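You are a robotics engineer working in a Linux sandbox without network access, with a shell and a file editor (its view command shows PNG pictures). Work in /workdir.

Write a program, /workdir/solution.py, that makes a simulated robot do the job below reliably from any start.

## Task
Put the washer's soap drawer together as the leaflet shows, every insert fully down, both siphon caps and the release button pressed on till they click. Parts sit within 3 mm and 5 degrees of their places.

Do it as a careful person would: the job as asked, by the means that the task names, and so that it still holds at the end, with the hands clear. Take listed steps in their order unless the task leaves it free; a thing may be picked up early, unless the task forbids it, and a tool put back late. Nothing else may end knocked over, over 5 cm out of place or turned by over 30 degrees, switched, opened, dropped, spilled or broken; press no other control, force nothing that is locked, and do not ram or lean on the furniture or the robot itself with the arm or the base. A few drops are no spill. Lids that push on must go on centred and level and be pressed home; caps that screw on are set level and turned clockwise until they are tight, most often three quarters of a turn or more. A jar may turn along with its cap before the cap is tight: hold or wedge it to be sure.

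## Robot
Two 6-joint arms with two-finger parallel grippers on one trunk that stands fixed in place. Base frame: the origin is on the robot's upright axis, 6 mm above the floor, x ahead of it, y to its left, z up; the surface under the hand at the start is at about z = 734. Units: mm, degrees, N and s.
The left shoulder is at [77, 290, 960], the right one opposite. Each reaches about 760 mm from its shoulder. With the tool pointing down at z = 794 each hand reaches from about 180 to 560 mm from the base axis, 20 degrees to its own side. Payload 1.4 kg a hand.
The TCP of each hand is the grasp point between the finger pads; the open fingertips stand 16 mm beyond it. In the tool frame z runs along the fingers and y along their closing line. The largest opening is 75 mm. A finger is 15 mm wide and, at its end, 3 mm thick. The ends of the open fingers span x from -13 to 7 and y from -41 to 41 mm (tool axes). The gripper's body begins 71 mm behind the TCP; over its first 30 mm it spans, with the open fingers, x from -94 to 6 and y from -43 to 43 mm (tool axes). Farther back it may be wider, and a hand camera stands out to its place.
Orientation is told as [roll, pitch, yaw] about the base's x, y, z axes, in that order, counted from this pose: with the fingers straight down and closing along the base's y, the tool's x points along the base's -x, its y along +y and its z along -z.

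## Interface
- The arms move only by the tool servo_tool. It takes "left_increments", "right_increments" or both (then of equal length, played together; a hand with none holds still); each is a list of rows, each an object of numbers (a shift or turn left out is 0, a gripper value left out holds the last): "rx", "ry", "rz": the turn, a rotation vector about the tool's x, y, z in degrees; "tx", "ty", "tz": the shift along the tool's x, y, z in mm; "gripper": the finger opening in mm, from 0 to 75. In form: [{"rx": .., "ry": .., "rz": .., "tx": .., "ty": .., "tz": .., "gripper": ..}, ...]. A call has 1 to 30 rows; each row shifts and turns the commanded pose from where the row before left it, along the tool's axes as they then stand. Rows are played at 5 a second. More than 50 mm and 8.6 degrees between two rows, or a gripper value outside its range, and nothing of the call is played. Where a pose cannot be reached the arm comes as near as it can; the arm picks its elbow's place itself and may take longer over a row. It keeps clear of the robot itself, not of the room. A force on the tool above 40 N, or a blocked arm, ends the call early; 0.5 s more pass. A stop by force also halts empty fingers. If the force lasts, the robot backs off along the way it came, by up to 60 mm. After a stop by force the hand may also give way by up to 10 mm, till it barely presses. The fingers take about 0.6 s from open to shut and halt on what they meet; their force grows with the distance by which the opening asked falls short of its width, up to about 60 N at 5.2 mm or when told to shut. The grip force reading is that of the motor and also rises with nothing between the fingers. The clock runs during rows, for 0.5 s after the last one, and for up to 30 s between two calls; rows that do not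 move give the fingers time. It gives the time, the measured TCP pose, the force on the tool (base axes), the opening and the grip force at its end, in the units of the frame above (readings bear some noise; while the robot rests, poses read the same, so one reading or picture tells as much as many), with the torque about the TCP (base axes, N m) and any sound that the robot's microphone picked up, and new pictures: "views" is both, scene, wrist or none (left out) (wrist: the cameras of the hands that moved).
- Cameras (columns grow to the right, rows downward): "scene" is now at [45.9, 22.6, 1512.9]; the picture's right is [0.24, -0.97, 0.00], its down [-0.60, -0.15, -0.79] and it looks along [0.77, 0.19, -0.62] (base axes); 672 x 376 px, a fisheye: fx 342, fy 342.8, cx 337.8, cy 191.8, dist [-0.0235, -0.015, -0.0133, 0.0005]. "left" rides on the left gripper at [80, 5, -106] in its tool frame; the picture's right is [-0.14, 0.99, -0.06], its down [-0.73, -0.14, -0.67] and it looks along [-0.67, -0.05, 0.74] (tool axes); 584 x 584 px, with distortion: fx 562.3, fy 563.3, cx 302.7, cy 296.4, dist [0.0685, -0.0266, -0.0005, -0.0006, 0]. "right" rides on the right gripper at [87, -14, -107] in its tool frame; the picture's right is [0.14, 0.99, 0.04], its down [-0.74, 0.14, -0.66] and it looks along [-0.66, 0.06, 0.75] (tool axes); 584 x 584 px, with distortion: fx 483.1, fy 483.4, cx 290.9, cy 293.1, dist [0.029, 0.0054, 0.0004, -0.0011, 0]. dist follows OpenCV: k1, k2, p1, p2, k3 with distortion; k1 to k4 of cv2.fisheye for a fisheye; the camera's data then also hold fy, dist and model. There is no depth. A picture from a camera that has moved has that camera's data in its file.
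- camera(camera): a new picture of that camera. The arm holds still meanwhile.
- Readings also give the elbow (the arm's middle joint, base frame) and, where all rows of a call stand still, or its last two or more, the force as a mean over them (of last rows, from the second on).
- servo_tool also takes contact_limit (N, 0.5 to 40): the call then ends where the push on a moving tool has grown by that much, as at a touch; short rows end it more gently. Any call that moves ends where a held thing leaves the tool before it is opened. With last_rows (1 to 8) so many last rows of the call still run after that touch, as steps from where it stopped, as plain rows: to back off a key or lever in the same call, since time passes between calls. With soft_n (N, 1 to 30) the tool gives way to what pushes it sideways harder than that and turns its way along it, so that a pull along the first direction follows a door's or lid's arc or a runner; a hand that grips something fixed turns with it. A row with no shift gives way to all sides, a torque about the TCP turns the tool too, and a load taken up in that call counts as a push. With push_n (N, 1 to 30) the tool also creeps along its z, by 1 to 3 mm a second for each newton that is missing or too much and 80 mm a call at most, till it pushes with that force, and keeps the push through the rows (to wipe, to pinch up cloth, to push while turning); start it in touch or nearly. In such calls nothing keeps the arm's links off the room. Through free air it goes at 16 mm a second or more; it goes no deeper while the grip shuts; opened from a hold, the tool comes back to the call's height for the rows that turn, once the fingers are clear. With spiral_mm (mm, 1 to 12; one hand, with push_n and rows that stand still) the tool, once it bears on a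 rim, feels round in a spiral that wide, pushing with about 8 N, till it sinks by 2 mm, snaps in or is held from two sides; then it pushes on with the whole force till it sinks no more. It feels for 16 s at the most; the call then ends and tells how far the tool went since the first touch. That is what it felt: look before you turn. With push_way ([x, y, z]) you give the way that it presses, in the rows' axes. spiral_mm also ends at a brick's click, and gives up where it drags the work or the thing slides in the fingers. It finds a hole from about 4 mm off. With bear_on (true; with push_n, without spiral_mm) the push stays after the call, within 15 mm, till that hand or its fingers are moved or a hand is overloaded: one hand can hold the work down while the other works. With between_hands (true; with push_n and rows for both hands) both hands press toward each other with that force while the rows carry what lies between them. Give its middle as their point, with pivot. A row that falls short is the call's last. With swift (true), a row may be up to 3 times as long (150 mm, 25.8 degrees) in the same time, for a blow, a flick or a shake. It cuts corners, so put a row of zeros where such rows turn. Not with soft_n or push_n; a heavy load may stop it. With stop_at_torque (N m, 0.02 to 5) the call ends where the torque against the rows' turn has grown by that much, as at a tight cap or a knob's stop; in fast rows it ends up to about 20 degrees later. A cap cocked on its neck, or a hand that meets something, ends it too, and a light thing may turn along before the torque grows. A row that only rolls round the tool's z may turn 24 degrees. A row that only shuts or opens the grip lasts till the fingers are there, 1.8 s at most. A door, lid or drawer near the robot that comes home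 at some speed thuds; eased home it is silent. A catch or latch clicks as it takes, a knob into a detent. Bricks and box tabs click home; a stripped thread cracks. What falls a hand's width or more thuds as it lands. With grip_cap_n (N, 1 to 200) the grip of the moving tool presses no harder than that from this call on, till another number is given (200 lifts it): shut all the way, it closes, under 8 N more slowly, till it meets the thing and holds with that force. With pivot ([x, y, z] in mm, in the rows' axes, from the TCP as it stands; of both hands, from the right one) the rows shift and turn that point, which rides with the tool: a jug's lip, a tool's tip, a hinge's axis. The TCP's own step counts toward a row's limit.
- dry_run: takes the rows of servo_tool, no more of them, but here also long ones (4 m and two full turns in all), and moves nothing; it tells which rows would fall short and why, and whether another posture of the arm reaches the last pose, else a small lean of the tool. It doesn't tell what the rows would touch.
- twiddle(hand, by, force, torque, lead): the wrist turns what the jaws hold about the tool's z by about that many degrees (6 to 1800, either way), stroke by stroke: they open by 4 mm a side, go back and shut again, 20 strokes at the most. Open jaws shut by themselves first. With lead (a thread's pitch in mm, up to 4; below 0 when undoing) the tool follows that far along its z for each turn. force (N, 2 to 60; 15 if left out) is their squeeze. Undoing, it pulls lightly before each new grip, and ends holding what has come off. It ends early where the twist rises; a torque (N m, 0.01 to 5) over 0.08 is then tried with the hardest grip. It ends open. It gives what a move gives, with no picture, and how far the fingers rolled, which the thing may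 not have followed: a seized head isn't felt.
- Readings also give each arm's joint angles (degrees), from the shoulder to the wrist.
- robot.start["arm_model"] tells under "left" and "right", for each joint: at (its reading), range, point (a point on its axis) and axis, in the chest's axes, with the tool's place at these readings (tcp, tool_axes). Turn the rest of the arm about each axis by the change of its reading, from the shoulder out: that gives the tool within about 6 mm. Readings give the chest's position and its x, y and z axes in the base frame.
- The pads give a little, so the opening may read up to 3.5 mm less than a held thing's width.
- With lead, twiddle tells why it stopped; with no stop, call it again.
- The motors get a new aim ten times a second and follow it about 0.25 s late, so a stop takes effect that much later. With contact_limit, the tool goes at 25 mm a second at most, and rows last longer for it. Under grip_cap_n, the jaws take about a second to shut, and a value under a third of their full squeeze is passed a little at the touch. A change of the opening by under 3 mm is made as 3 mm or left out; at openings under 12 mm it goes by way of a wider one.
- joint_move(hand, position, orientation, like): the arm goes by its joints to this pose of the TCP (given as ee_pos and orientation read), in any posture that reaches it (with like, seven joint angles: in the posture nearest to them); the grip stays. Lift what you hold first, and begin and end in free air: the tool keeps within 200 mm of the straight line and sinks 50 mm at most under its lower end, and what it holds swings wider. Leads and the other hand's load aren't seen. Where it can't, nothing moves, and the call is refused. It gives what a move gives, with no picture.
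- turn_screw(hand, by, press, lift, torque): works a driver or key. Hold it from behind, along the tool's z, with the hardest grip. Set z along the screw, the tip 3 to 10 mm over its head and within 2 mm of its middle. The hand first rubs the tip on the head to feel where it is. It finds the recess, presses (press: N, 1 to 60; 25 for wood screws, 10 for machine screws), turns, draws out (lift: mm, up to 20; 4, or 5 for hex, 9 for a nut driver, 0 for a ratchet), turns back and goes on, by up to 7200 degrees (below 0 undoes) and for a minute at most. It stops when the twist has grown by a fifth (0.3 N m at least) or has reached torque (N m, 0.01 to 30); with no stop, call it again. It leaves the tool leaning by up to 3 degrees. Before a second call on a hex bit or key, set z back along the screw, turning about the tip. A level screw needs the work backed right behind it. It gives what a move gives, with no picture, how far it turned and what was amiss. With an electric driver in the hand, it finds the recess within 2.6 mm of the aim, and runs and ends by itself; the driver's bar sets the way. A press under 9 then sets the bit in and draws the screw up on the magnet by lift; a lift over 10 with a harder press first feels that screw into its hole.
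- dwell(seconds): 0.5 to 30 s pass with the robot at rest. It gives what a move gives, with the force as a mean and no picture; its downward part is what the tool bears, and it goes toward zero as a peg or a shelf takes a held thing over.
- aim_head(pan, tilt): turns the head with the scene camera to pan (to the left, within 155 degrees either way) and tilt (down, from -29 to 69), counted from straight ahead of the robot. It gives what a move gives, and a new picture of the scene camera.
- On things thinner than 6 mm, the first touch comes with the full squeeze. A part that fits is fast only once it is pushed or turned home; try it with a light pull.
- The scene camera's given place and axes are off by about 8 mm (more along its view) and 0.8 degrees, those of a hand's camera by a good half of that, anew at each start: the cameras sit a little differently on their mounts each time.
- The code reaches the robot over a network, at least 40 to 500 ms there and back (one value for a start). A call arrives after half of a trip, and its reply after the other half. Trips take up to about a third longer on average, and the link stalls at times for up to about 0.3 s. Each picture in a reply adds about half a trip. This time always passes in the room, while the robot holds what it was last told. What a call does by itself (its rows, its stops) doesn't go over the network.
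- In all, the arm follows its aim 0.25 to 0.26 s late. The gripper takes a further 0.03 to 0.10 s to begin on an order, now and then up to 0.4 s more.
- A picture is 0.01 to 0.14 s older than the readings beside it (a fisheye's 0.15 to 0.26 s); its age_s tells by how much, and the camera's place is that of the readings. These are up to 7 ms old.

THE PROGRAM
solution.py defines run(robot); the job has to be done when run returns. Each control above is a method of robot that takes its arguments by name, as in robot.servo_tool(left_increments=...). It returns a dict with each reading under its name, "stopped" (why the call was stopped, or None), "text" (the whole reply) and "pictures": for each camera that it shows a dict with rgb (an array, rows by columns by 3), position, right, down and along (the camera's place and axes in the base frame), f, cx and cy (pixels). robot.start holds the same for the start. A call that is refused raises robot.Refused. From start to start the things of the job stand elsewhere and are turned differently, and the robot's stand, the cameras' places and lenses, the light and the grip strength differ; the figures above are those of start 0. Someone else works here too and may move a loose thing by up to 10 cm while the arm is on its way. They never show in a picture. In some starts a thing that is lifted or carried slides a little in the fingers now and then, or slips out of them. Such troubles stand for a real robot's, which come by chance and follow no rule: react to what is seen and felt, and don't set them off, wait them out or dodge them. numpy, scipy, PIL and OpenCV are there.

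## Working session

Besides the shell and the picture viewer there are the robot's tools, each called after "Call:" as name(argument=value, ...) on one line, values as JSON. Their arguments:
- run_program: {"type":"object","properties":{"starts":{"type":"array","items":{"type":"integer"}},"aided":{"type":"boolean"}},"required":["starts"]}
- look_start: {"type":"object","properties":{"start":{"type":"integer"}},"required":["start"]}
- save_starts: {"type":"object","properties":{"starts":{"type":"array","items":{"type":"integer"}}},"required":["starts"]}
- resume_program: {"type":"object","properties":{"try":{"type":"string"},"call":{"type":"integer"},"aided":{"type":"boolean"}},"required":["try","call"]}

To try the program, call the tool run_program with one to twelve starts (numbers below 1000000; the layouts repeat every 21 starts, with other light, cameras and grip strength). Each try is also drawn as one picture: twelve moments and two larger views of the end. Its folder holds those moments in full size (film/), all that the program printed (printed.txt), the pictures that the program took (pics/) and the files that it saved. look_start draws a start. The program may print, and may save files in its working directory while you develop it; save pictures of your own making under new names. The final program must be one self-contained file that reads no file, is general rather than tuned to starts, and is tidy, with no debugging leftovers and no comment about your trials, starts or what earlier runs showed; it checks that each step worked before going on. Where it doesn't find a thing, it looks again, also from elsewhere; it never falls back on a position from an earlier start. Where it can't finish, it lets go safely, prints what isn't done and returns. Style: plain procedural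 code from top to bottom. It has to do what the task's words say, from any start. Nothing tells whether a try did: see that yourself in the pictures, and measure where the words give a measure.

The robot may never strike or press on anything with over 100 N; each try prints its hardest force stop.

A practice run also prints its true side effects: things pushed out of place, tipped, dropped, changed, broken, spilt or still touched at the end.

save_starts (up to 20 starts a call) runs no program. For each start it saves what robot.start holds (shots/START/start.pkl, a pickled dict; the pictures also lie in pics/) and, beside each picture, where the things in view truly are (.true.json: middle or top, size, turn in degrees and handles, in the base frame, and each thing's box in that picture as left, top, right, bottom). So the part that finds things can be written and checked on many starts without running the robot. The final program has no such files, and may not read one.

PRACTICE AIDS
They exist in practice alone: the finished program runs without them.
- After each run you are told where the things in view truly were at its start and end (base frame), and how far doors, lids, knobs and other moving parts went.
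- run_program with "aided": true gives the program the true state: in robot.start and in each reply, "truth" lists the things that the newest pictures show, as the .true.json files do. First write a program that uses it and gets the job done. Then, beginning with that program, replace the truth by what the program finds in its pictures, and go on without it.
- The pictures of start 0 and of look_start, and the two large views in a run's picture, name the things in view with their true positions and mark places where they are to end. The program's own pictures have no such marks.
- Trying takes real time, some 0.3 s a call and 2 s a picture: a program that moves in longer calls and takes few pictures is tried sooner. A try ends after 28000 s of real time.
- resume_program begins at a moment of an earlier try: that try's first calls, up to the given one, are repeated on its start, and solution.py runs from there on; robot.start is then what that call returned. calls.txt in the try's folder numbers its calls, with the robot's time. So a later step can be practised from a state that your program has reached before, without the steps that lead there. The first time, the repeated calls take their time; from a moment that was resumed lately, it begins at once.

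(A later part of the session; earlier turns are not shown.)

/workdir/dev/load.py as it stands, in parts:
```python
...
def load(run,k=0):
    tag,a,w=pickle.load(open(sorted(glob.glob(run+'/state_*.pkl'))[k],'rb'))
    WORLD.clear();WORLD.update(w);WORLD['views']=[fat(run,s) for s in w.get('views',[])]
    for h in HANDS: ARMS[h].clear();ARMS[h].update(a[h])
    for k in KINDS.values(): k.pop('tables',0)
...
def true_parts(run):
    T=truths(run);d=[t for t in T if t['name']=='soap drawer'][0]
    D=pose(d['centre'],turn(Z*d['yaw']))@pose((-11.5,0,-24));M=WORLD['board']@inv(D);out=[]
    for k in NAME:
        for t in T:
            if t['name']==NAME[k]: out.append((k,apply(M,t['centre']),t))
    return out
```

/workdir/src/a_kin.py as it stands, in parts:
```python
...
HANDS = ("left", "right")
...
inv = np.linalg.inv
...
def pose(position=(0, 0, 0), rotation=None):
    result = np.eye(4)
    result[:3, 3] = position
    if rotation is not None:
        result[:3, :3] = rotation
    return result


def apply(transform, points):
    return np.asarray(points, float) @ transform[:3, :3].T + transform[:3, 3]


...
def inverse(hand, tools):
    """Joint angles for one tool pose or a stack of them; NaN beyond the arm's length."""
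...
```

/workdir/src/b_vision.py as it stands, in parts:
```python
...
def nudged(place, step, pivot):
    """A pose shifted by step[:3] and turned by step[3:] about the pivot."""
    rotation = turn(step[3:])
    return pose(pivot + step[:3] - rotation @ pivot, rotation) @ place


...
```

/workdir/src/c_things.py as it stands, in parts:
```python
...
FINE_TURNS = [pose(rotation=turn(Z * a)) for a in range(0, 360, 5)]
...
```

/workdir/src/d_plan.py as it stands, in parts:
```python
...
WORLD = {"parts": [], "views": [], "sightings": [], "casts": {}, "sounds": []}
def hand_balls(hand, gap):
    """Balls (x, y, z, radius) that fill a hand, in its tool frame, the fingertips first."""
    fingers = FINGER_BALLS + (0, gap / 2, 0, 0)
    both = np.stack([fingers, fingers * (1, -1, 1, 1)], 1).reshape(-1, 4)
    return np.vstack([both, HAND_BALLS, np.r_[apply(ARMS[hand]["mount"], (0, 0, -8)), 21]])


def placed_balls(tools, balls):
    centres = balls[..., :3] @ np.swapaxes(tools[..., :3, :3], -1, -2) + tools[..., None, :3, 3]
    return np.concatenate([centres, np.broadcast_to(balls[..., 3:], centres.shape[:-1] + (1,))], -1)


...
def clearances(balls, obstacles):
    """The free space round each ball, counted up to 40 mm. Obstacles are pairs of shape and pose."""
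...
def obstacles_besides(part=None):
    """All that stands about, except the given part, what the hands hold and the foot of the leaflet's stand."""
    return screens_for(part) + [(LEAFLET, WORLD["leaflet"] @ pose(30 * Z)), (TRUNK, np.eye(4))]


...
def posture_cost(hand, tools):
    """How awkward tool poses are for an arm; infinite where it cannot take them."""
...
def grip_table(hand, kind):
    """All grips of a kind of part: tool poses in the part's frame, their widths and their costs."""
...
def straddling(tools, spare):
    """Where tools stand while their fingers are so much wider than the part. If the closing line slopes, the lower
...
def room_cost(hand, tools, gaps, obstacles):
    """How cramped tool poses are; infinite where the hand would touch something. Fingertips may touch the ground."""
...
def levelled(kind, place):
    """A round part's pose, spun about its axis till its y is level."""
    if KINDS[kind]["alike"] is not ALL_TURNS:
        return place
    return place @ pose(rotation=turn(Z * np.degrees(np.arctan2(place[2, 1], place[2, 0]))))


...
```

```bash
cd /workdir && cat src/h_handle.py src/z_run.py
```

```text
# ---------------------------------------------------------------------------
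# Taking parts and setting them down
# ---------------------------------------------------------------------------
def lose(part):
    """Note that a part's pose is no longer known."""
    for hand, arm in ARMS.items():
        if arm["held"] is part:
            part["pose"], arm["held"] = tool_now(hand) @ part["in_hand"], None
    part["last"] = np.r_[part["pose"][:2, 3], WORLD["board"][2, 3]]
    part["pose"] = None
    return Trouble(f"the {part['kind']} is not where it should be")


def check_hold(hand):
    part = ARMS[hand]["held"]
    if ARMS[hand]["gap"] < max(part["width"] / 2 - 1, 0.6):
        raise lose(part)


def lift(robot, hand, height):
    """Lift the held part straight up, unless it holds fast."""
    relax(robot, hand)
    rise(robot, hand, 20, 6)
    log("lift", ARMS[hand]["force"])
    if ARMS[hand]["force"][2] < -8:
        kind = ARMS[hand]["held"]["kind"]
        let_go(robot, hand, 10)
        raise Trouble(f"the {kind} does not come free")
    if height > 25:
        rise(robot, hand, height - 20, 8)
    check_hold(hand)


def descend(robot, hand, goal, tolerance):
    """Lower the open fingers round a part, anew if one comes down on top of it. Tells whether they got there."""
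    tips = placed_balls(goal, hand_balls(hand, ARMS[hand]["gap"]))
    floor, aim = max((ground_height(tips[:, :3]) - tips @ (0, 0, 1, -1)).max(), 0), goal
    for _ in range(3):
        settle(robot, hand, goal, tolerance=tolerance)
        go_straight(robot, hand, aim, 8)
        for jogs_left in range(3, -1, -1):
            miss = apply(tool_now(hand), PINCH) - apply(goal, PINCH)
            if -2.5 < miss[2] < 3 or not jogs_left or not jog(robot, hand, np.sign(miss[2])):
                break
        log("  descend", miss, floor)
        if miss[2] < floor + 5.5:
            settle(robot, hand, goal, tolerance=1.3, tries=4)
            return True
        rise(robot, hand, 20)
        aim = shifted(aim, miss * (-0.7, -0.7, 0))
    return False


def grasp(robot, part, move, goal):
    """Shut the fingers, which stand near the goal pose, on a part. Tells whether they hold it."""
    hand = move["hand"]
    grip, width, _ = (column[move["grip"]] for column in grip_table(hand, part["kind"]))
    relax(robot, hand, min(width + 16, move["opening"]))
    # The lower of two fingers leaves the ground as they shut, so the hand follows it down.
    for spare in (9, 3) if abs(goal[2, 1]) > 0.2 and part["pose"] is not None else ():
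        if (tool_now(hand) - goal)[2, 3] > 1.5:
            jog(robot, hand, 1)
        play(robot, hand, [ARMS[hand]["aim"]] * 2, min(width + spare, move["opening"]))
        log("  sloping", ARMS[hand]["gap"], difference(tool_now(hand), goal, apply(goal, PINCH)), ARMS[hand]["force"])
    play(robot, hand, [ARMS[hand]["aim"]] * 3, 0)
    log("gripped", ARMS[hand]["gap"], difference(tool_now(hand), goal, apply(goal, PINCH)))
    if not max(width - 4.5, 0.6) < ARMS[hand]["gap"] < width + 2:
        relax(robot, hand, move["opening"])
        return False
    slip = apply(inv(tool_now(hand)) @ goal, PINCH) - PINCH
    part.update(pose=None, in_hand=shifted(inv(grip), slip * (1, 0, 1)), width=width, grip=move["grip"])
    ARMS[hand]["held"] = part
    return True


def take(robot, part, move):
    """Come over a part, see where it is from there unless it is hidden, grip it and lift it."""
    hand = move["hand"]
    part["pose"] = move["start"]
    part.setdefault("bad grips", []).append((hand, move["grip"]))
    goal = part["pose"] @ grip_table(hand, part["kind"])[0][move["grip"]]
    come_over(robot, hand, within_reach(hand, goal), 30, move["opening"])
    view = registered(hand_view(robot, hand))
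    if in_sight(view, apply(part["pose"], KINDS[part["kind"]]["shape"]["filling"]), screens_for(part)).mean() > 0.45:
        fit = track_lying(part, [view], 0.1)
        log("take", part["kind"], fit["merit"], fit["count"], difference(fit["pose"], part["pose"], fit["pivot"]))
        if fit["merit"] < 0.3:
            raise lose(part)
        goal = nudged(goal, difference(fit["pose"], part["pose"], apply(goal, PINCH)) * (1, 1, 1, 0, 0, 1), apply(goal, PINCH))
    goal, spare = within_reach(hand, goal), move["opening"] - grip_table(hand, part["kind"])[1][move["grip"]]
    if norm((straddling(goal, spare) - tool_now(hand))[:2, 3]) > 5:
        go_straight(robot, hand, shifted(straddling(goal, spare), 30 * Z))
    if not (descend(robot, hand, straddling(goal, spare), spare / 9) and grasp(robot, part, move, goal)):
        rise(robot, hand, 50)
        raise Trouble(f"the fingers missed the {part['kind']}")
    lift(robot, hand, 50)
    part["bad grips"].pop()


def hand_over(robot, part, move):
    """Hold a part out in the air, and take it with the other hand."""
    taker, giver = move["hand"], other_hand(move["hand"])
    grip, width = grip_table(taker, part["kind"])[0][move["grip"]], part["width"]
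    travel(robot, giver, joints_for(giver, move["start"] @ inv(part["in_hand"])))
    travel(robot, taker, joints_for(taker, move["start"] @ grip @ STAND_OFF), move["opening"], False)
    for _ in range(3):
        check_hold(giver)
        see_in_hand(giver, [hand_view(robot, giver)], 7)
        place, view = tool_now(giver) @ part["in_hand"], hand_view(robot, taker)
        fit = track(part, [view], place, trust([1] * 6), shift_grid(10, 1, *view["pose"][:3, :2].T))
        log("offered", fit["merit"], fit["count"], difference(fit["pose"], place, fit["pivot"]))
        if fit["merit"] > 0.4:
            mend(view, place, fit["pose"])
        go_straight(robot, taker, place @ grip @ pose(-30 * Z))
        go_straight(robot, taker, place @ grip, 7)
        settle(robot, taker, place @ grip, tolerance=1.5, axes=tool_now(taker)[:3, :3], tries=4)
        settle(robot, giver, tool_now(taker) @ inv(part["in_hand"] @ grip), apply(part["in_hand"] @ grip, PINCH), 1.5,
               axes=tool_now(giver)[:3, :3], tries=4)
        if grasp(robot, part, move, tool_now(giver) @ part["in_hand"] @ grip):
            ARMS[giver]["held"] = None
            relax(robot, giver, width + 20)
            go_straight(robot, giver, tool_now(giver) @ STAND_OFF)
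            travel(robot, giver, parked(giver))
            return
        go_straight(robot, taker, place @ grip @ STAND_OFF)
    raise Trouble(f"the {part['kind']} could not be passed to the other hand")


def see_in_hand(hand, views, radius):
    """Find how the held part has slid and turned between the fingers' pads. Tells whether it is to be seen there."""
    part, tool = ARMS[hand]["held"], tool_now(hand)
    x, y, z = tool[:3, :3].T
    planned = inv(grip_table(hand, part["kind"])[0][part["grip"]])
    expected = tool @ nudged(planned, difference(part["in_hand"], planned, PINCH) * (1, 0, 1, 0, 1, 0), PINCH)
    fits = []
    for reach, step in ((radius, 1.0), (16, 1.5)):
        # The button is too squat for a small tilt to show.
        tilt = 0.1 if part["kind"] == "button" else reach / 3
        fits.append(track(part, views, expected, trust([reach / 3, 0.1, reach / 3, 0.1, tilt, 0.05], tool[:3, :3]),
                          shift_grid(reach, step, x, z), np.outer(np.arange(-(reach // 2), reach // 2 + 1) * 2.5 * step, y),
                          apply(tool, PINCH)))
        log("in hand", len(views), fits[-1]["merit"], fits[-1]["count"], difference(inv(tool) @ fits[-1]["pose"], planned, PINCH))
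        if fits[-1]["merit"] > 0.48:
            break
    fit = fits[-1] if fits[-1]["merit"] > fits[0]["merit"] + 0.04 else fits[0]
    if fit["merit"] > 0.3:
        part["in_hand"] = inv(tool) @ fit["pose"]
    return fit["merit"] > 0.3


def let_go(robot, hand, spare):
    part = ARMS[hand]["held"]
    relax(robot, hand)
    part["pose"], ARMS[hand]["held"] = tool_now(hand) @ part["in_hand"], None
    play(robot, hand, [ARMS[hand]["aim"]] * 2, part["width"] + 3)
    relax(robot, hand, part["width"] + spare)
    rise(robot, hand, 50, 7)


def set_down(robot, hand, target):
    """Stand or lay the held part on the ground, in about the target pose."""
    part = ARMS[hand]["held"]
    kind = KINDS[part["kind"]]
    come_over(robot, hand, target @ inv(part["in_hand"]), 25)
    check_hold(hand)
    see_in_hand(hand, [registered(hand_view(robot, hand))], 5)
    goal = target @ inv(part["in_hand"])
    go_straight(robot, hand, goal, 5)
    for _ in range(4):
        if not jog(robot, hand, 1):
            break
    log("down", difference(tool_now(hand), goal, apply(goal, PINCH)), ARMS[hand]["force"])
    let_go(robot, hand, 20)
    rotation = levelled(part["kind"], part["pose"])[:3, :3]
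    up = rotation[:, np.abs(rotation[2]).argmax()]
    level = turn_onto(up * np.sign(up[2]), Z) @ rotation
    part["pose"] = resting(kind["shape"], apply(part["pose"], kind["shape"]["middle"]), level)


def put_aside(robot, hand):
    """Set the held part down wherever that is easiest."""
    part = ARMS[hand]["held"]
    check_hold(hand)
    places = np.vstack(stops_for(part, KINDS[part["kind"]]["rests"]))
    costs = grip_costs(hand, part["kind"], places, obstacles_besides(), 30, 20, 1)[:, part["grip"]] + 5 * (places[:, 2, 2] < 0.9)
    if not np.isfinite(costs.min()):
        raise Trouble(f"there is no place to set the {part['kind']} down")
    set_down(robot, hand, places[costs.argmin()])


# ---------------------------------------------------------------------------
# The job
# ---------------------------------------------------------------------------
def next_move(robot, step):
    """The part to move next for a step, and its move: a part for the step, or else one that is in its way."""
    loose = [part for part in WORLD["parts"] if not part.get("done")]
    wanted = [part for part in loose if part["kind"] == step["kind"]]
    for part in loose:
        if part["pose"] is None:
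            search_for(robot, part)
    seat = apply(WORLD["drawer"], step["seat"])
    wanted.sort(key=lambda part: (not part.get("in work"), norm(part["pose"][:3, 3] - seat)))
    for part in wanted:
        if not inspect(robot, part):
            raise lose(part)
        move = plan_move(part, step)
        if move:
            part["in work"] = True
            return part, move
    spots = np.array([wanted[0]["pose"][:3, 3], seat])
    distances = [norm(part["pose"][:3, 3] - spots, axis=1).min() for part in loose]
    for index in np.argsort(distances):
        part = loose[index]
        move = part is not wanted[0] and distances[index] < 130 and inspect(robot, part) and plan_move(part, None)
        if move:
            return part, move
    raise Trouble(f"the {step['name']} cannot be gripped where it lies")


def do_step(robot, step):
    """Move parts till this step of the leaflet is done; after a mishap, look again and go on from there."""
    mishaps = []
    for _ in range(18):
        try:
            for hand in HANDS:
                if ARMS[hand]["held"]:
                    put_aside(robot, hand)
            checkpoint(step["name"])
            part, move = next_move(robot, step)
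            log("PLAN", step["name"], part["kind"], move["hand"], move["final"], bool(move["passed_on"]), move["opening"], [round(np.degrees(np.arcsin((move[k] @ grip_table("left", part["kind"])[0][move["grip"]])[2, 0]))) for k in ("start", "target")], move["start"][:3, 3], move["target"][:3, 3])
            take(robot, part, move)
            if move["passed_on"]:
                move = move["passed_on"]
                hand_over(robot, part, move)
            if move["final"]:
                insert(robot, move["hand"], step, move["target"])
                return
            set_down(robot, move["hand"], move["target"])
        except Trouble as trouble:
            log("TROUBLE", trouble)
            mishaps.append(trouble)
            if len(mishaps) > 7:
                raise
    raise Trouble(f"the {step['name']} could not be brought to its place")


def run(robot):
    left_to_do = list(STEPS)
    try:
        get_bearings(robot)
        survey(robot)
        find_parts(robot)
        for step in STEPS:
            do_step(robot, step)
            left_to_do.pop(0)
    except (Trouble, robot.Refused) as trouble:
        print(f"Stopped because {trouble}. Not done: {', '.join(step['name'] for step in left_to_do)}.")
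    for hand in HANDS:
        try:
            if ARMS[hand].get("held"):
                put_aside(robot, hand)
            if "board" in WORLD:
                travel(robot, hand, parked(hand))
        except (Trouble, robot.Refused) as trouble:
            print(f"The {hand} hand is not clear: {trouble}.")
    if not left_to_do:
        print("The soap drawer is put together.")
```

View /workdir/runs/027_start251/film.png

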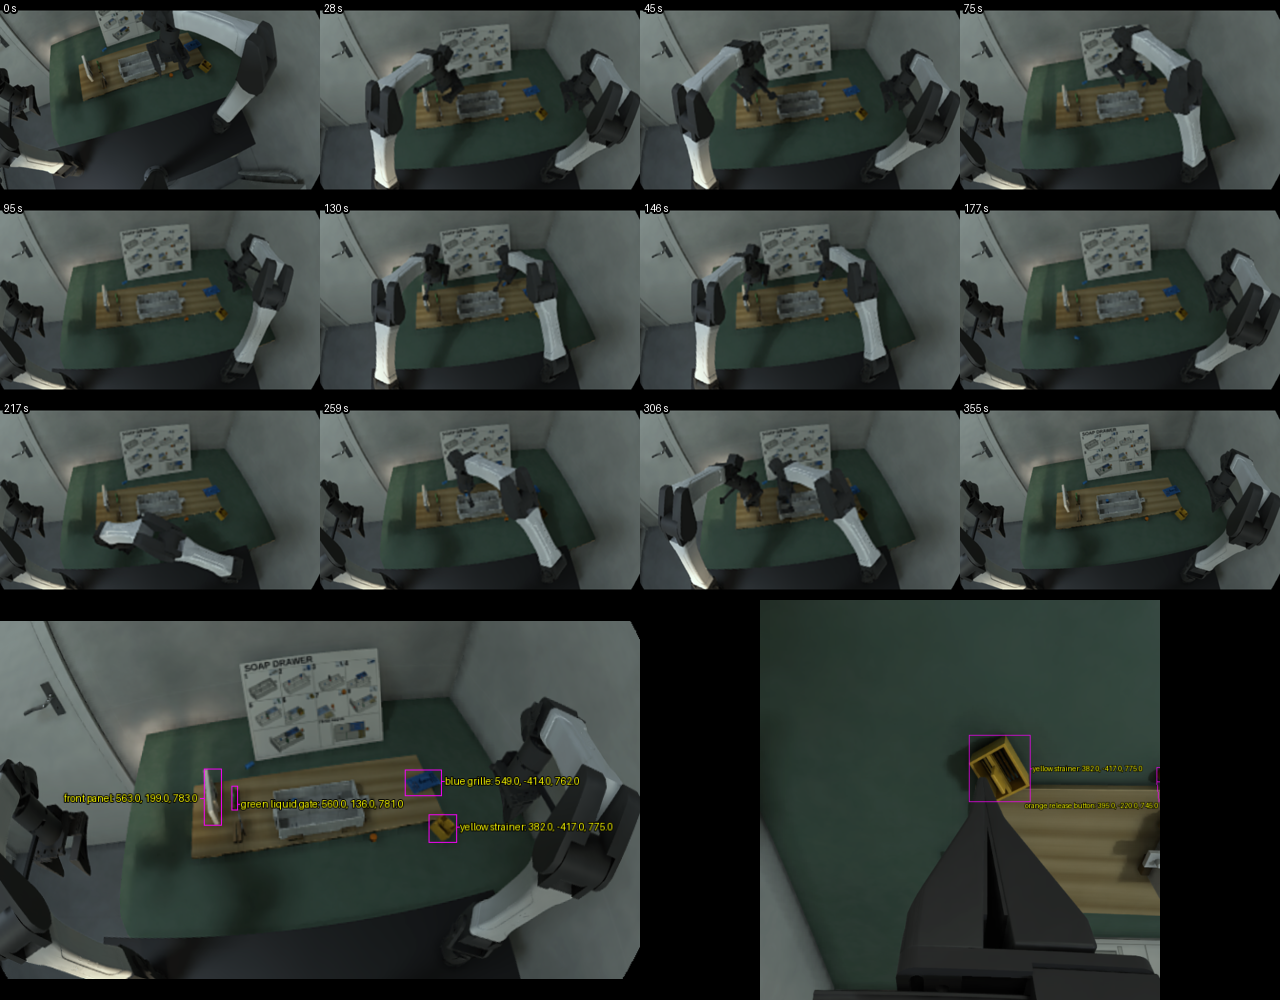

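```bash
cd /workdir && cat runs/027_start251/printed.txt; grep -n "PLAN\|TROUBLE\|found\|part " runs/027_start251/log.txt | head -20; cat > dev/p3.py <<'EOF'
exec(open('/workdir/dev/load.py').read())
run='/workdir/runs/027_start251'
load(run,4)
for k,c,t in true_parts(run):
    if k=='cap': print(k,c,t)
print('leaflet',WORLD['leaflet'],'board',WORLD['board'])
part=[p for p in WORLD['parts'] if p['kind']=='cap' and not p.get('done')][0]
print(part['pose'])
print('in leaflet',apply(inv(WORLD['leaflet']),part['pose'][:3,3]), 'in board',apply(inv(WORLD['board']),part['pose'][:3,3]))
kind='cap';obstacles=obstacles_besides(part)
starts = levelled(kind, part["pose"]) @ FINE_TURNS
for hand in HANDS:
    grips,widths,own=grip_table(hand,kind)
    tools=np.asarray(starts)[:,None]@grips
    tilt = np.degrees(np.arccos(np.clip(-tools[..., 2, 2], -1, 1)))
    ok=np.isfinite(own)&(tilt<80)&(np.abs(tools[...,2,1])<0.68)
    T=tools[ok];W=np.broadcast_to(widths,ok.shape)[ok];tl=tilt[ok]
    q=inverse(hand,T)
    pc=posture_cost(hand,T)+posture_cost(hand,pose(30*Z)@T)
    print(hand,len(T),'ik',np.isfinite(q).all(-1).sum(),'posture',np.isfinite(pc).sum())
    m=np.isfinite(pc)
    if not m.any(): continue
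    print(' tilt range',tl[m].min(),tl[m].max())
    for i,o in enumerate(obstacles):
        rc=room_cost(hand,straddling(T[m],8),W[m]+8,[o])
        print('  obst',i,np.isfinite(rc).sum(), (np.isfinite(rc)&(tl[m]<62)).sum())
    rc=room_cost(hand,straddling(T[m],8),W[m]+8,obstacles)
    print(' all',np.isfinite(rc).sum(),tl[m][np.isfinite(rc)])
EOF
python dev/p3.py
```

```text
Stopped because the second siphon cap cannot be gripped where it lies. Not done: second siphon cap, divider, grille, liquid gate, strainer, release button, front panel.
calls 140 pics 37 sim 354 real 379 wait 252 mem 550
54:33/15 PLAN first siphon cap cap right False False 42.0 [-25, -25] [ 631.3 -268.3  757.9] [347.  152.1 745.8]
67:56/18 PLAN first siphon cap cap right False False 42.0 [-45, 35] [349.1 155.1 745.8] [328.3   2.9 738. ]
81:77/21 PLAN first siphon cap cap right True False 42.0 [-20, -20] [327.6   1.9 737.7] [519.  -28.4 757.6]
113:124/30 TROUBLE the second siphon cap cannot be gripped where it lies
118:126/31 TROUBLE the second siphon cap cannot be gripped where it lies
123:128/32 TROUBLE the second siphon cap cannot be gripped where it lies
128:130/33 TROUBLE the second siphon cap cannot be gripped where it lies
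133:132/34 TROUBLE the second siphon cap cannot be gripped where it lies
138:134/35 TROUBLE the second siphon cap cannot be gripped where it lies
143:136/36 TROUBLE the second siphon cap cannot be gripped where it lies
148:138/37 TROUBLE the second siphon cap cannot be gripped where it lies
cap [694.8  95.7 745.8] {'name': 'blue siphon cap', 'centre': [691.0, 96.0, 746.0], 'size': [16.0, 16.0, 28.0], 'yaw': -148.0, 'tilt': 89, 'foot_top_z': [735.0, 757.0]}
cap [ 623.9 -257.5  761.8] {'name': 'blue siphon cap', 'centre': [619.0, -257.0, 762.0], 'size': [16.0, 16.0, 28.0], 'yaw': 45.0, 'tilt': 90, 'foot_top_z': [753.0, 772.0]}
cap [ 624.9 -257.5  779.8] {'name': 'blue siphon cap', 'centre': [620.0, -257.0, 780.0], 'size': [16.0, 16.0, 28.0], 'yaw': 44.0, 'tilt': 90, 'foot_top_z': [771.0, 789.0]}
cap [ 624.9 -257.5  807.8] {'name': 'blue siphon cap', 'centre': [620.0, -257.0, 808.0], 'size': [16.0, 16.0, 28.0], 'yaw': 44.0, 'tilt': 90, 'foot_top_z': [799.0, 818.0]}
cap [342.7 144.6 766.8] {'name': 'blue siphon cap', 'centre': [339.0, 146.0, 767.0], 'size': [16.0, 16.0, 28.0], 'yaw': 149.0, 'tilt': 89, 'foot_top_z': [756.0, 778.0]}
cap [341.7 142.6 745.8] {'name': 'blue siphon cap', 'centre': [338.0, 144.0, 746.0], 'size': [16.0, 16.0, 28.0], 'yaw': 147.0, 'tilt': 89, 'foot_top_z': [735.0, 757.0]}
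cap [341.7 140.6 747.8] {'name': 'blue siphon cap', 'centre': [338.0, 142.0, 748.0], 'size': [16.0, 16.0, 28.0], 'yaw': 152.0, 'tilt': 91, 'foot_top_z': [738.0, 758.0]}
cap [343.7 146.6 797.8] {'name': 'blue siphon cap', 'centre': [340.0, 148.0, 798.0], 'size': [16.0, 16.0, 28.0], 'yaw': 150.0, 'tilt': 90, 'foot_top_z': [787.0, 808.0]}
cap [328.1   0.6 773.8] {'name': 'blue siphon cap', 'centre': [324.0, 2.0, 774.0], 'size': [16.0, 16.0, 28.0], 'yaw': 142.0, 'tilt': 10, 'foot_top_z': [759.0, 790.0]}
cap [328.1   0.6 751.8] {'name': 'blue siphon cap', 'centre': [324.0, 2.0, 752.0], 'size': [16.0, 16.0, 28.0], 'yaw': 143.0, 'tilt': 0, 'foot_top_z': [738.0, 767.0]}
cap [330.1   2.6 773.8] {'name': 'blue siphon cap', 'centre': [326.0, 4.0, 774.0], 'size': [16.0, 16.0, 28.0], 'yaw': 143.0, 'tilt': 0, 'foot_top_z': [760.0, 788.0]}
cap [332.1   4.6 804.8] {'name': 'blue siphon cap', 'centre': [328.0, 6.0, 805.0], 'size': [16.0, 16.0, 28.0], 'yaw': 143.0, 'tilt': 1, 'foot_top_z': [791.0, 820.0]}
cap [521.2 -26.8 838.8] {'name': 'blue siphon cap', 'centre': [517.0, -26.0, 839.0], 'size': [16.0, 16.0, 28.0], 'yaw': 96.0, 'tilt': 1, 'foot_top_z': [824.0, 853.0]}
cap [521.2 -30.8 799.8] {'name': 'blue siphon cap', 'centre': [517.0, -30.0, 800.0], 'size': [16.0, 16.0, 28.0], 'yaw': 95.0, 'tilt': 1, 'foot_top_z': [786.0, 814.0]}
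cap [520.2 -28.8 799.8] {'name': 'blue siphon cap', 'centre': [516.0, -28.0, 800.0], 'size': [16.0, 16.0, 28.0], 'yaw': 95.0, 'tilt': 1, 'foot_top_z': [786.0, 814.0]}
cap [521.2 -25.8 802.8] {'name': 'blue siphon cap', 'centre': [517.0, -25.0, 803.0], 'size': [16.0, 16.0, 28.0], 'yaw': 95.0, 'tilt': 1, 'foot_top_z': [789.0, 817.0]}
cap [520.2 -26.8 802.8] {'name': 'blue siphon cap', 'centre': [516.0, -26.0, 803.0], 'size': [16.0, 16.0, 28.0], 'yaw': 95.0, 'tilt': 1, 'foot_top_z': [789.0, 817.0]}
cap [518.2 -27.8 794.8] {'name': 'blue siphon cap', 'centre': [514.0, -27.0, 795.0], 'size': [16.0, 16.0, 28.0], 'yaw': 95.0, 'tilt': 1, 'foot_top_z': [781.0, 809.0]}
cap [518.2 -28.8 782.8] {'name': 'blue siphon cap', 'centre': [514.0, -28.0, 783.0], 'size': [16.0, 16.0, 28.0], 'yaw': 95.0, 'tilt': 1, 'foot_top_z': [769.0, 797.0]}
cap [519.2 -27.8 785.8] {'name': 'blue siphon cap', 'centre': [515.0, -27.0, 786.0], 'size': [16.0, 16.0, 28.0], 'yaw': 95.0, 'tilt': 1, 'foot_top_z': [772.0, 800.0]}
cap [519.2 -28.8 772.8] {'name': 'blue siphon cap', 'centre': [515.0, -28.0, 773.0], 'size': [16.0, 16.0, 28.0], 'yaw': 103.0, 'tilt': 1, 'foot_top_z': [759.0, 787.0]}
cap [519.2 -27.8 772.8] {'name': 'blue siphon cap', 'centre': [515.0, -27.0, 773.0], 'size': [16.0, 16.0, 28.0], 'yaw': 103.0, 'tilt': 1, 'foot_top_z': [759.0, 788.0]}
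cap [518.2 -28.8 771.8] {'name': 'blue siphon cap', 'centre': [514.0, -28.0, 772.0], 'size': [16.0, 16.0, 28.0], 'yaw': 103.0, 'tilt': 0, 'foot_top_z': [758.0, 786.0]}
leaflet [[   0.1    0.9    0.5  730.6]
 [  -1.     0.1    0.  -133.5]
 [   0.    -0.5    0.9  741.4]
 [   0.     0.     0.     1. ]] board [[  0.    1.    0.  492. ]
 [ -1.    0.    0.  -87.4]
 [  0.    0.    1.  749.8]
 [  0.    0.    0.    1. ]]
[[ -0.   -0.9  -0.5 704.1]
 [  0.   -0.5   0.9  84.7]
 [ -1.    0.    0.  745.7]
 [  0.    0.    0.    1. ]]
in leaflet [-219.4  -13.1    1. ] in board [-163.9  218.5   -4. ]
left 8688 ik 1432 posture 462
 tilt range 41.38873465728994 79.97236421148335
  obst 0 54 54
  obst 1 54 54
  obst 2 54 54
  obst 3 54 54
  obst 4 54 54
  obst 5 0 0
  obst 6 54 54
  obst 7 54 54
  obst 8 54 54
  obst 9 54 54
  obst 10 54 54
 all 0 []
right 8688 ik 432 posture 0
```

```bash
cd /workdir && ls shots | tr '\n' ' '; ls runs | tr '\n' ' '; cat > dev/pos.py <<'EOF'
import glob,json,pickle,re,collections,sys
out=collections.defaultdict(dict)
for d in glob.glob('/workdir/shots/*'):
    s=int(d.split('/')[-1]);T={}
    for f in glob.glob(d+'/**/*.true.json',recursive=True):
        j=json.load(open(f))
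        for t in (j if isinstance(j,list) else j.get('things',[])):
            c=t.get('centre',t.get('top'))
            T[(t['name'],tuple(c))]=t
    out[s%21][('s',s)]=list(T.values())
for d in glob.glob('/workdir/runs/*'):
    try: R=pickle.load(open(d+'/replies.pkl','rb'))
    except Exception: continue
    s=int(re.findall(r'start(\d+)',d)[0]);T={}
    if s<100: continue
    for r in R[:28]:
        for t in r[3].get('truth',[]) or []:
            T[(t['name'],tuple(t.get('centre',t.get('top'))))]=t
    if len(T)>len(out[s%21].get(('r',s),[])): out[s%21][('r',s)]=list(T.values())
for l in sorted(out):
    for k,T in sorted(out[l].items()):
        print(l,k[1],' '.join('%s(%d,%d,%d)'%(t['name'].split()[-1][:3],*t.get('centre',t.get('top'))[:2],t.get('yaw',0)) for t in sorted(T,key=lambda t:t['name']) if any(w in t['name'] for w in sys.argv[1:])))
EOF
python dev/pos.py cap drawer | cut -c1-150
```

```text
0 1 10 11 12 13 14 15 16 17 18 19 2 20 21 22 3 4 42 5 6 7 8 9 002_start1 004_start0 005_start0 006_start0 007_start0 008_start21 009_start21 010_start1 010_start4 011_start105 011_start107 011_start108 011_start110 011_start111 011_start113 011_start115 011_start116 011_start120 011_start122 011_start124 011_start125 012_start0 013_start0 014_start0 015_start0 015_start1 015_start3 015_start7 016_start0 017_start0 017_start1 017_start2 017_start3 018_start0 018_start1 018_start4 018_start7 018_start8 019_start4 019_start5 019_start6 019_start7 019_start8 019_start9 020_start8 021_start4 022_start0 022_start1 022_start10 022_start11 022_start12 022_start13 022_start2 022_start3 023_start14 023_start15 023_start16 023_start17 023_start18 023_start19 024_start210 024_start214 024_start218 024_start222 024_start224 024_start225 025_start222 026_start226 026_start227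 026_start228 026_start229 026_start230 026_start235 027_start231 027_start239 027_start248 027_start250 027_start251 027_start256 0 105 cap(489,191,123) cap(555,-238,-161) boa(489,0,-86) dra(450,-14,-86) lea(753,-112,-81)
0 210 cap(489,191,123) cap(555,-238,-161) boa(489,0,-86) dra(450,-14,-86) lea(753,-112,-81)
0 231 cap(489,191,123) cap(555,-238,-161) boa(489,0,-86) dra(450,-14,-86) lea(753,-112,-81)
0 0 cap(489,191,123) cap(555,-238,-161) boa(489,0,-86) dra(450,-14,-86)
0 21 cap(489,191,123) cap(555,-238,-161)
0 42 cap(489,191,123) cap(555,-238,-161) boa(489,0,-86) dra(450,-14,-86)
1 1 cap(658,280,-6) cap(558,-153,157)
1 22 cap(658,280,-6) cap(558,-153,157)
2 107 cap(566,236,128) cap(514,104,-147) boa(525,-43,-87) dra(485,-57,-87) lea(803,-115,-89)
2 2 cap(514,105,-147) boa(525,-43,-86) dra(485,-56,-86)
3 108 cap(554,-9,21) cap(620,-171,-135) boa(493,24,-87) dra(454,10,-87) lea(766,59,-94)
3 3 cap(554,-9,21) cap(620,-171,-135) boa(493,24,-87) dra(454,10,-87)
4 214 cap(661,224,101) cap(646,-205,8) boa(525,-28,-96) dra(484,-35,-96) lea(776,-135,-98)
4 235 cap(661,224,101) cap(646,-205,8) boa(525,-28,-96) dra(484,-35,-96) lea(776,-135,-98)
4 256 cap(661,224,101) cap(646,-205,8) boa(525,-28,-96) dra(484,-35,-96) lea(776,-135,-98)
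4 4 cap(661,224,101) cap(646,-205,8) boa(525,-28,-96) dra(484,-35,-96)
5 5 cap(561,116,145)
6 6 cap(414,111,-88)
7 7 cap(632,-245,-94) cap(522,-324,169) boa(523,-135,-92) dra(482,-144,-92)
8 218 cap(527,-531,-179) cap(725,-189,24) boa(556,-183,-96) dra(515,-190,-96) lea(828,-242,-98)
8 239 cap(725,-189,24) cap(527,-531,-179) boa(556,-183,-96) dra(515,-190,-96) lea(828,-242,-98)
8 8 cap(725,-189,24) boa(556,-183,-96) dra(515,-190,-96)
9 9 cap(588,-302,50) boa(495,-160,-94) dra(454,-169,-94)
10 115 cap(604,181,-155) cap(463,-371,160) boa(494,-66,-96) dra(453,-73,-96) lea(764,-76,-89)
10 10 cap(604,181,-155) cap(463,-371,160) boa(494,-66,-96) dra(453,-73,-96)
11 11 cap(509,271,-166)
12 222 cap(493,6,-176) cap(483,-117,-55) boa(499,-53,-95) dra(458,-61,-95) lea(748,-68,-92)
12 12 cap(561,-378,168) boa(499,-53,-95) dra(459,-61,-95)
13 13 cap(627,192,-166) cap(579,-241,-49) boa(533,-58,-87) dra(494,-72,-87)
14 224 cap(545,-149,46) cap(604,275,38) boa(512,32,-86) dra(473,17,-86) lea(800,37,-88)
14 14 cap(604,275,38) cap(545,-149,46)
15 120 cap(684,-280,-3) cap(613,-38,179) boa(551,-16,-90) dra(511,-28,-90) lea(851,-21,-91)
15 225 cap(684,-280,-3) cap(613,-38,179) boa(551,-16,-90) dra(511,-28,-90) lea(851,-21,-91)
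15 15 cap(563,-88,179) boa(501,-66,-90) dra(461,-78,-90)
16 226 cap(612,32,-154) cap(630,-190,14) boa(506,-38,-93) dra(466,-48,-93) lea(781,-51,-93)
16 16 cap(612,32,-154) cap(630,-190,14) boa(506,-38,-93) dra(466,-48,-93)
17 122 cap(569,108,84) cap(516,98,101) boa(546,-75,-85) dra(507,-90,-85) lea(823,-119,-93)
17 227 cap(569,108,84) cap(516,98,101) boa(546,-75,-85) dra(507,-90,-85) lea(823,-119,-93)
17 248 cap(569,108,84) cap(516,98,101) boa(546,-75,-85) dra(507,-90,-85) lea(823,-119,-93)
17 17 cap(569,108,84) cap(516,98,101) boa(546,-75,-85) dra(507,-90,-85)
18 228 cap(637,-105,122) cap(545,-364,-45) boa(524,-15,-86) dra(485,-29,-86) lea(821,11,-86)
18 18 cap(637,-105,122) cap(545,-364,-45)
19 124 cap(592,-69,80) cap(554,-95,96) boa(514,62,-83) dra(476,46,-83) lea(774,108,-78)
19 229 cap(592,-69,80) cap(554,-95,96) boa(514,62,-83) dra(476,46,-83) lea(774,108,-78)
19 250 cap(592,-69,80) cap(554,-95,96) boa(514,62,-83) dra(476,46,-83) lea(774,108,-78)
19 19 cap(592,-69,80) cap(554,-95,96)
20 230 cap(691,96,-148) cap(615,-258,131) boa(527,-85,-88) dra(488,-98,-88) lea(822,-126,-86)
20 251 cap(691,96,-148) cap(615,-258,131) boa(527,-85,-88) dra(488,-98,-88) lea(822,-126,-86)
20 20 cap(615,-258,131) boa(527,-85,-88) dra(488,-98,-88)
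```

```bash
cd /workdir && cat > dev/p3.py <<'EOF'
exec(open('/workdir/dev/load.py').read())
run='/workdir/runs/027_start251'
load(run,4)
part=[p for p in WORLD['parts'] if p['kind']=='cap' and not p.get('done')][0]
for p in WORLD['parts']: print(p['kind'],p['pose'][:3,3])
kind='cap';obstacles=obstacles_besides(part)
hand='left'
mid=apply(part['pose'],(0,0,14))
for skew in (-40,-30,-20,-10,0,10,20,30,40):
    P=nudged(part['pose'],np.r_[0,0,0,0,0,skew],mid)
    starts = levelled(kind, P) @ FINE_TURNS
    grips,widths,own=grip_table(hand,kind)
    tools=np.asarray(starts)[:,None]@grips
    tilt = np.degrees(np.arccos(np.clip(-tools[..., 2, 2], -1, 1)))
    ok=np.isfinite(own)&(tilt<80)&(np.abs(tools[...,2,1])<0.9)
    T=tools[ok];W=np.broadcast_to(widths,ok.shape)[ok];tl=tilt[ok]
    pc=posture_cost(hand,T)+posture_cost(hand,pose(30*Z)@T)
    m=np.isfinite(pc);T,W,tl,pc=T[m],W[m],tl[m],pc[m]
    m=np.isfinite(room_cost(hand,straddling(T,12),W+12,[]));T,W,tl,pc=T[m],W[m],tl[m],pc[m]
    balls=placed_balls(straddling(T,12),np.array([hand_balls(hand,w+12) for w in W]))
    fr=clearances(balls,obstacles)
    print('skew',skew,len(T))
    seen=set()
    for i in np.argsort(-fr.min(-1)):
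        key=(W[i],round(abs(T[i,2,1])*5))
        if key in seen: continue
        seen.add(key)
        if len(seen)<5: print('   w',W[i],'tilt %.0f slope %.2f free %.1f ball %d pc %.1f'%(tl[i],T[i,2,1],fr[i].min(),fr[i].argmin()-fr.shape[1],pc[i]/2),inverse(hand,T[i]))
EOF
python dev/p3.py
```

```text
grille [ 555.  -415.1  749.9]
strainer [ 394.1 -413.6  742.6]
gate [563.7 135.6 750.3]
panel [567.7 194.4 750.2]
divider [472.2 115.6 750.1]
cap [519.  -28.4 757.6]
cap [704.1  84.7 745.7]
button [ 400.1 -221.1  737.4]
skew -40 228
   w 16.0 tilt 38 slope -0.57 free 18.3 ball -9 pc 3.6 [-19.9  80.2  34.5  33.2  21.1  99.5]
   w 16.0 tilt 50 slope -0.71 free 5.7 ball -9 pc 0.5 [-22.7  74.   54.   12.8  34.3 101.7]
skew -30 214
   w 16.0 tilt 36 slope -0.57 free 14.6 ball -9 pc 3.5 [-19.3  79.9  34.9  35.   21.1 107.8]
   w 16.0 tilt 45 slope 0.71 free 7.6 ball -1 pc 2.4 [-26.2  82.   38.2  18.1  18.9 -70. ]
   w 16.0 tilt 48 slope 0.50 free 7.4 ball -2 pc 2.4 [-13.1  78.9  39.9  22.6 -32.  -75.6]
skew -20 158
   w 16.0 tilt 35 slope -0.57 free 10.4 ball -6 pc 3.9 [-18.9  77.6  40.7  30.4  16.7 115.3]
   w 16.0 tilt 31 slope -0.50 free 6.7 ball -6 pc 3.2 [-15.4  78.6  38.9  31.2   3.7 112.7]
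   w 16.0 tilt 45 slope 0.71 free 0.0 ball -1 pc 3.2 [-25.9  83.2  35.1  20.6  20.7 -63. ]
skew -10 74
   w 16.0 tilt 54 slope 0.64 free -5.3 ball -1 pc 0.0 [-17.7  68.6  69.1 -11.  -11.1 -60.8]
   w 16.0 tilt 47 slope 0.71 free -5.8 ball -1 pc 2.4 [-25.8  81.7  38.4  16.1  18.7 -57. ]
   w 16.0 tilt 48 slope 0.50 free -7.2 ball -2 pc 0.1 [-16.2  71.4  57.2   5.1 -16.2 -56.9]
skew 0 62
   w 16.0 tilt 48 slope 0.71 free -4.1 ball -1 pc 3.6 [-26.2  84.3  33.2  18.3  22.  -50.1]
   w 16.0 tilt 44 slope 0.34 free -11.6 ball -1 pc 1.5 [-16.4  76.3  43.2  18.4 -14.  -44.5]
   w 16.0 tilt 51 slope 0.57 free -15.1 ball -1 pc 0.0 [-19.3  69.7  63.9  -4.6  -4.1 -50.8]
skew 10 48
   w 16.0 tilt 54 slope 0.77 free 4.0 ball -1 pc 3.2 [-27.7  85.5  34.7  12.   29.6 -46.5]
   w 16.0 tilt 48 slope 0.64 free -9.6 ball -1 pc 2.1 [-24.9  80.6  39.7  13.8  17.7 -42.8]
   w 16.0 tilt 45 slope 0.50 free -19.4 ball -1 pc 1.9 [-21.8  78.5  40.8  16.3   5.9 -39.3]
   w 16.0 tilt 42 slope 0.26 free -22.9 ball -1 pc 3.0 [-17.   79.   36.4  23.3  -9.9 -33.7]
skew 20 36
   w 16.0 tilt 55 slope 0.71 free 0.9 ball -2 pc 1.7 [-26.7  81.5  42.    6.8  26.3 -39.6]
   w 16.0 tilt 51 slope 0.64 free -2.0 ball -2 pc 2.4 [-25.6  81.8  38.6  12.4  22.3 -36.3]
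   w 16.0 tilt 48 slope 0.50 free -4.4 ball -1 pc 1.1 [-22.6  77.   45.7   9.8  10.7 -32.3]
   w 16.0 tilt 42 slope 0.26 free -16.7 ball -1 pc 2.8 [-18.6  78.7  37.2  21.9  -2.2 -25. ]
skew 30 16
   w 16.0 tilt 51 slope 0.57 free -0.9 ball -1 pc 1.6 [-25.3  79.3  42.6  11.2  23.4 -27. ]
   w 16.0 tilt 48 slope 0.50 free -3.8 ball -2 pc 1.9 [-24.1  79.1  41.   14.5  19.1 -24.1]
   w 16.0 tilt 57 slope 0.71 free -8.6 ball -1 pc 2.7 [-27.5  84.5  37.1   8.   31.7 -33.9]Traceback (most recent call last):
  File "/workdir/dev/p3.py", line 20, in <module>
    balls=placed_balls(straddling(T,12),np.array([hand_balls(hand,w+12) for w in W]))
  File "/workdir/src/d_plan.py", line 33, in placed_balls
    centres = balls[..., :3] @ np.swapaxes(tools[..., :3, :3], -1, -2) + tools[..., None, :3, 3]
              ~~~~~~~~~~~~~~~^~~~~~~~~~~~~~~~~~~~~~~~~~~~~~~~~~~~~~~~~
ValueError: matmul: Input operand 1 has a mismatch in its core dimension 0, with gufunc signature (n?,k),(k,m?)->(n?,m?) (size 3 is different from 0)
```

```bash
cd /workdir && grep -n -B7 -A1 "TROUBLE the fingers missed" runs/027_start248/log.txt runs/024_start210/log.txt runs/024_start225/log.txt runs/027_start239/log.txt runs/026_start228/log.txt | sed 's/runs.0.._start//; s/.log.txt//' | cut -c1-170
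```

```text
248-40-31/14    end -1 0.7 1.03
248-41-31/14   plan cost 11.47
248-42-31/14 PLAN first siphon cap cap left False False 42.0 [-15, -15] [510.1  89.6 749.1] [ 347.  -152.1  736.8]
248-43-33/15   registered 0.61 570 [ 0.3  0.5 -0.2 -0.2  0.1  0. ]
248-44-33/15 take cap 0.68 98 [-0.1  0.  -0.   0.1  0.  -0.8]
248-45-36/15   descend [-3.5  0.5  0.6] 0
248-46-42/15 gripped 0.0 [ 5.5 -1.9  2.4  0.5 -1.9 -0.3]
248:47:44/15 TROUBLE the fingers missed the cap
248-48-44/15 checkpoint first siphon cap
--
248-117-139/33    end 1 0.76 0.18
248-118-139/33   plan cost 11.37
248-119-139/33 PLAN second siphon cap cap left False False 42.0 [0, 0] [553.9 101.1 748.7] [303.6 133.5 736.8]
248-120-142/34   registered 0.65 286 [-1.   0.6 -0.2  0.2 -0.2  0.1]
248-121-142/34 take cap 0.74 52 [ 1.4  0.6 -0.1  0.  -0.   0.4]
248-122-144/34   descend [ 1.3 -1.3  1.6] 0.26
248-123-149/34 gripped 0.0 [ 3.9 -1.4 18.   0.7 -1.1  0.2]
248:124:151/34 TROUBLE the fingers missed the cap
248-125-151/34 checkpoint second siphon cap
--
248-127-153/35 inspect cap 0.65 [15.3 -3.8  2.  -0.   0.  -3.1]
248-128-153/35   plan cost 12.09
248-129-153/35 PLAN second siphon cap cap left False False 42.0 [-15, -15] [568.5  97.4 750.7] [ 347.  -152.1  736.8]
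248-130-155/36   registered 0.65 569 [ 0.3 -0.8 -2.2 -0.2 -0.  -0.1]
248-131-155/36 take cap 0.61 98 [ 1.5  1.6 -0.3  0.  -0.   2.1]
248-132-157/36   descend [-1.6 -1.2  0.7] 0
248-133-163/36 gripped 0.0 [11.3 -1.3 20.1  1.  -3.3  0.3]
248:134:165/36 TROUBLE the fingers missed the cap
248-135-165/36 checkpoint second siphon cap
--
210-43-31/14 inspect cap 0.73 [-0.3 -0.   0.  -0.  -0.   0.3]
210-44-31/14   plan cost 11.45
210-45-31/14 PLAN first siphon cap cap left False False 42.0 [0, 0] [492.7 173.3 757.7] [310.  -14.  745.2]
210-46-33/15   registered 0.59 249 [-0.7 -0.7 -0.2 -0.3  0.1 -0.1]
210-47-33/15 take cap 0.64 80 [ 0.2 -1.1  0.1 -0.  -0.  -0.5]
210-48-34/15   descend [-1.4  2.6 -0.5] 0
210-49-40/15 gripped 0.0 [-0.4  3.5  0.3  0.4  0.4 -0.1]
210:50:42/15 TROUBLE the fingers missed the cap
210-51-42/15 checkpoint first siphon cap
--
225-107-113/28 PLAN second siphon cap cap right False False 24.0 [-5, -5] [ 695.8 -276.3  735.7] [ 347.  -152.1  735.5]
225-108-115/29   registered 0.69 37 [ 0.3  0.   0.  -0.   0.   0.1]
225-109-115/29 take cap 0.67 110 [-2.4  1.5  0.   0.   0.  -5.2]
225-110-119/29   descend [ 0.9  0.1 16.7] 14.41
225-111-122/29   sloping 24.3 [-2.1 -0.5 19.  -0.1 -0.  -0.2] [-9.7 -0.9  4.2]
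225-112-124/29   sloping 19.2 [-2.1 -0.5 14.7 -0.1  0.1 -0.2] [-8.1 -0.6  2.3]
225-113-125/29 gripped 0.0 [-3.4 -1.3  8.9 -0.4  0.6 -0.1]
225:114:127/29 TROUBLE the fingers missed the cap
225-115-127/29 checkpoint second siphon cap
--
239-160-214/44 inspect divider 0.65 [-0.7  0.8  0.6 -0.1 -0.  -0.1]
239-161-214/44   plan cost 2.06
239-162-214/44 PLAN divider divider right True False 29.0 [-30, -30] [491.1  50.6 757.3] [ 532.3 -193.2  760.3]
239-163-217/45   registered 0.56 365 [-0.9 -2.6  1.1 -0.1  0.9 -0.2]
239-164-217/45 take divider 0.71 222 [-1.2 -1.3 -0.2 -0.2 -0.  -0.2]
239-165-220/45   descend [-1.7  3.7  1.8] 0
239-166-226/45 gripped 0.0 [ 6.8  7.1 29.1 -0.4 -2.4 -0.1]
239:167:228/45 TROUBLE the fingers missed the divider
239-168-228/45 checkpoint divider
--
228-374-458/99    end -1 0.48 0.95
228-375-458/99   plan cost 0.47
228-376-458/99 PLAN front panel panel left True False 40.0 [-10, -10] [523.9 281.2 747.8] [470.5 102.  748.6]
228-377-460/100   registered 0.72 190 [ 0.2  2.3 -0.5 -0.   0.2  0.2]
228-378-460/100 take panel 0.69 355 [-1.   0.3 -0.  -0.1 -0.  -0.4]
228-379-462/100   descend [-1.5 -3.1 -2.3] 0
228-380-466/100 gripped 20.0 [ 0.3 -0.4 -2.1  1.  -0.5 -0.1]
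228:381:468/100 TROUBLE the fingers missed the panel
228-382-468/100 checkpoint front panel
```

```bash
cd /workdir && cat dev/show.py dev/rel.py dev/sum.sh
```

```text
"""show.py run call [call...]  : draws kept fits"""
exec(open('/workdir/dev/load.py').read())
run=sys.argv[1] if '/' in sys.argv[1] else sorted(glob.glob('runs/*_start'+sys.argv[1]))[-1];ims=[];CR=int(os.environ.get('C',400));SC=int(os.environ.get('S',1))
for k in pickle.load(open(run+'/kept.pkl','rb')):
    if k[0]=='track' and str(k[1]) in sys.argv[2:]:
        S=KINDS[k[2]]['shape']
        for s in k[3]: ims.append(label(draw(fat(run,s),[(S,k[4]['pose'])]+[(S,k[5])]*int(os.environ.get('G',1)),SC,CR),'%d %.2f'%(k[1],k[4]['merit'])))
    if k[0]=='drawer' and 'd%d'%k[1] in sys.argv[2:]: ims.append(label(cv2.resize(draw(fat(run,k[2]),[(DRAWER,k[3]['pose'])]),(CR,CR),interpolation=cv2.INTER_AREA),k[1]))
for a in sys.argv[2:]:
    if a[0]=='p': ims.append(label(cv2.resize(bright(cv2.imread(picfiles(run)[int(a[1:])-1])[::-1,::-1,::-1]),(CR,CR),interpolation=cv2.INTER_AREA),a))
montage(ims,min(len(ims),int(os.environ.get('N',4))))
"""rel.py start name from to : true place of a thing in the drawer's frame"""
exec(open('/workdir/dev/load.py').read())
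run=sys.argv[1] if '/' in sys.argv[1] else sorted(glob.glob('runs/*_start'+sys.argv[1]))[-1]
R=pickle.load(open(run+'/replies.pkl','rb'));D=None
for i,r in enumerate(R,1):
    for t in r[3].get('truth',[]) or []:
        if t['name']=='soap drawer': D=pose(t['centre'],turn(Z*t['yaw']))@pose((-11.5,0,-24));d=t
    for t in r[3].get('truth',[]) or []:
        if sys.argv[2] in t['name'] and int(sys.argv[3])<=i<=int(sys.argv[4]): print(i,apply(inv(D),t['centre']),round(t['yaw']-d['yaw'],1),t.get('tilt'),t['centre'],d['centre'],d['yaw'])
#!/bin/bash
# sum.sh [runprefix] : brief summary of a batch
p=${1:-$(ls -d /workdir/runs/* | tail -1 | xargs basename | cut -d_ -f1)}
for d in /workdir/runs/${p}_*; do echo "== $(basename $d) plans $(grep -c PLAN $d/log.txt) lineups $(( $(grep -c 'lined up' $d/log.txt)/2 )) rims $(grep -c "on rim" $d/log.txt) results $(grep -c RESULT $d/log.txt)"; grep -E "${2:-TROUBLE|!! }" $d/log.txt | grep -v "None \['heard: snap'\]" | cut -c1-170; done
```

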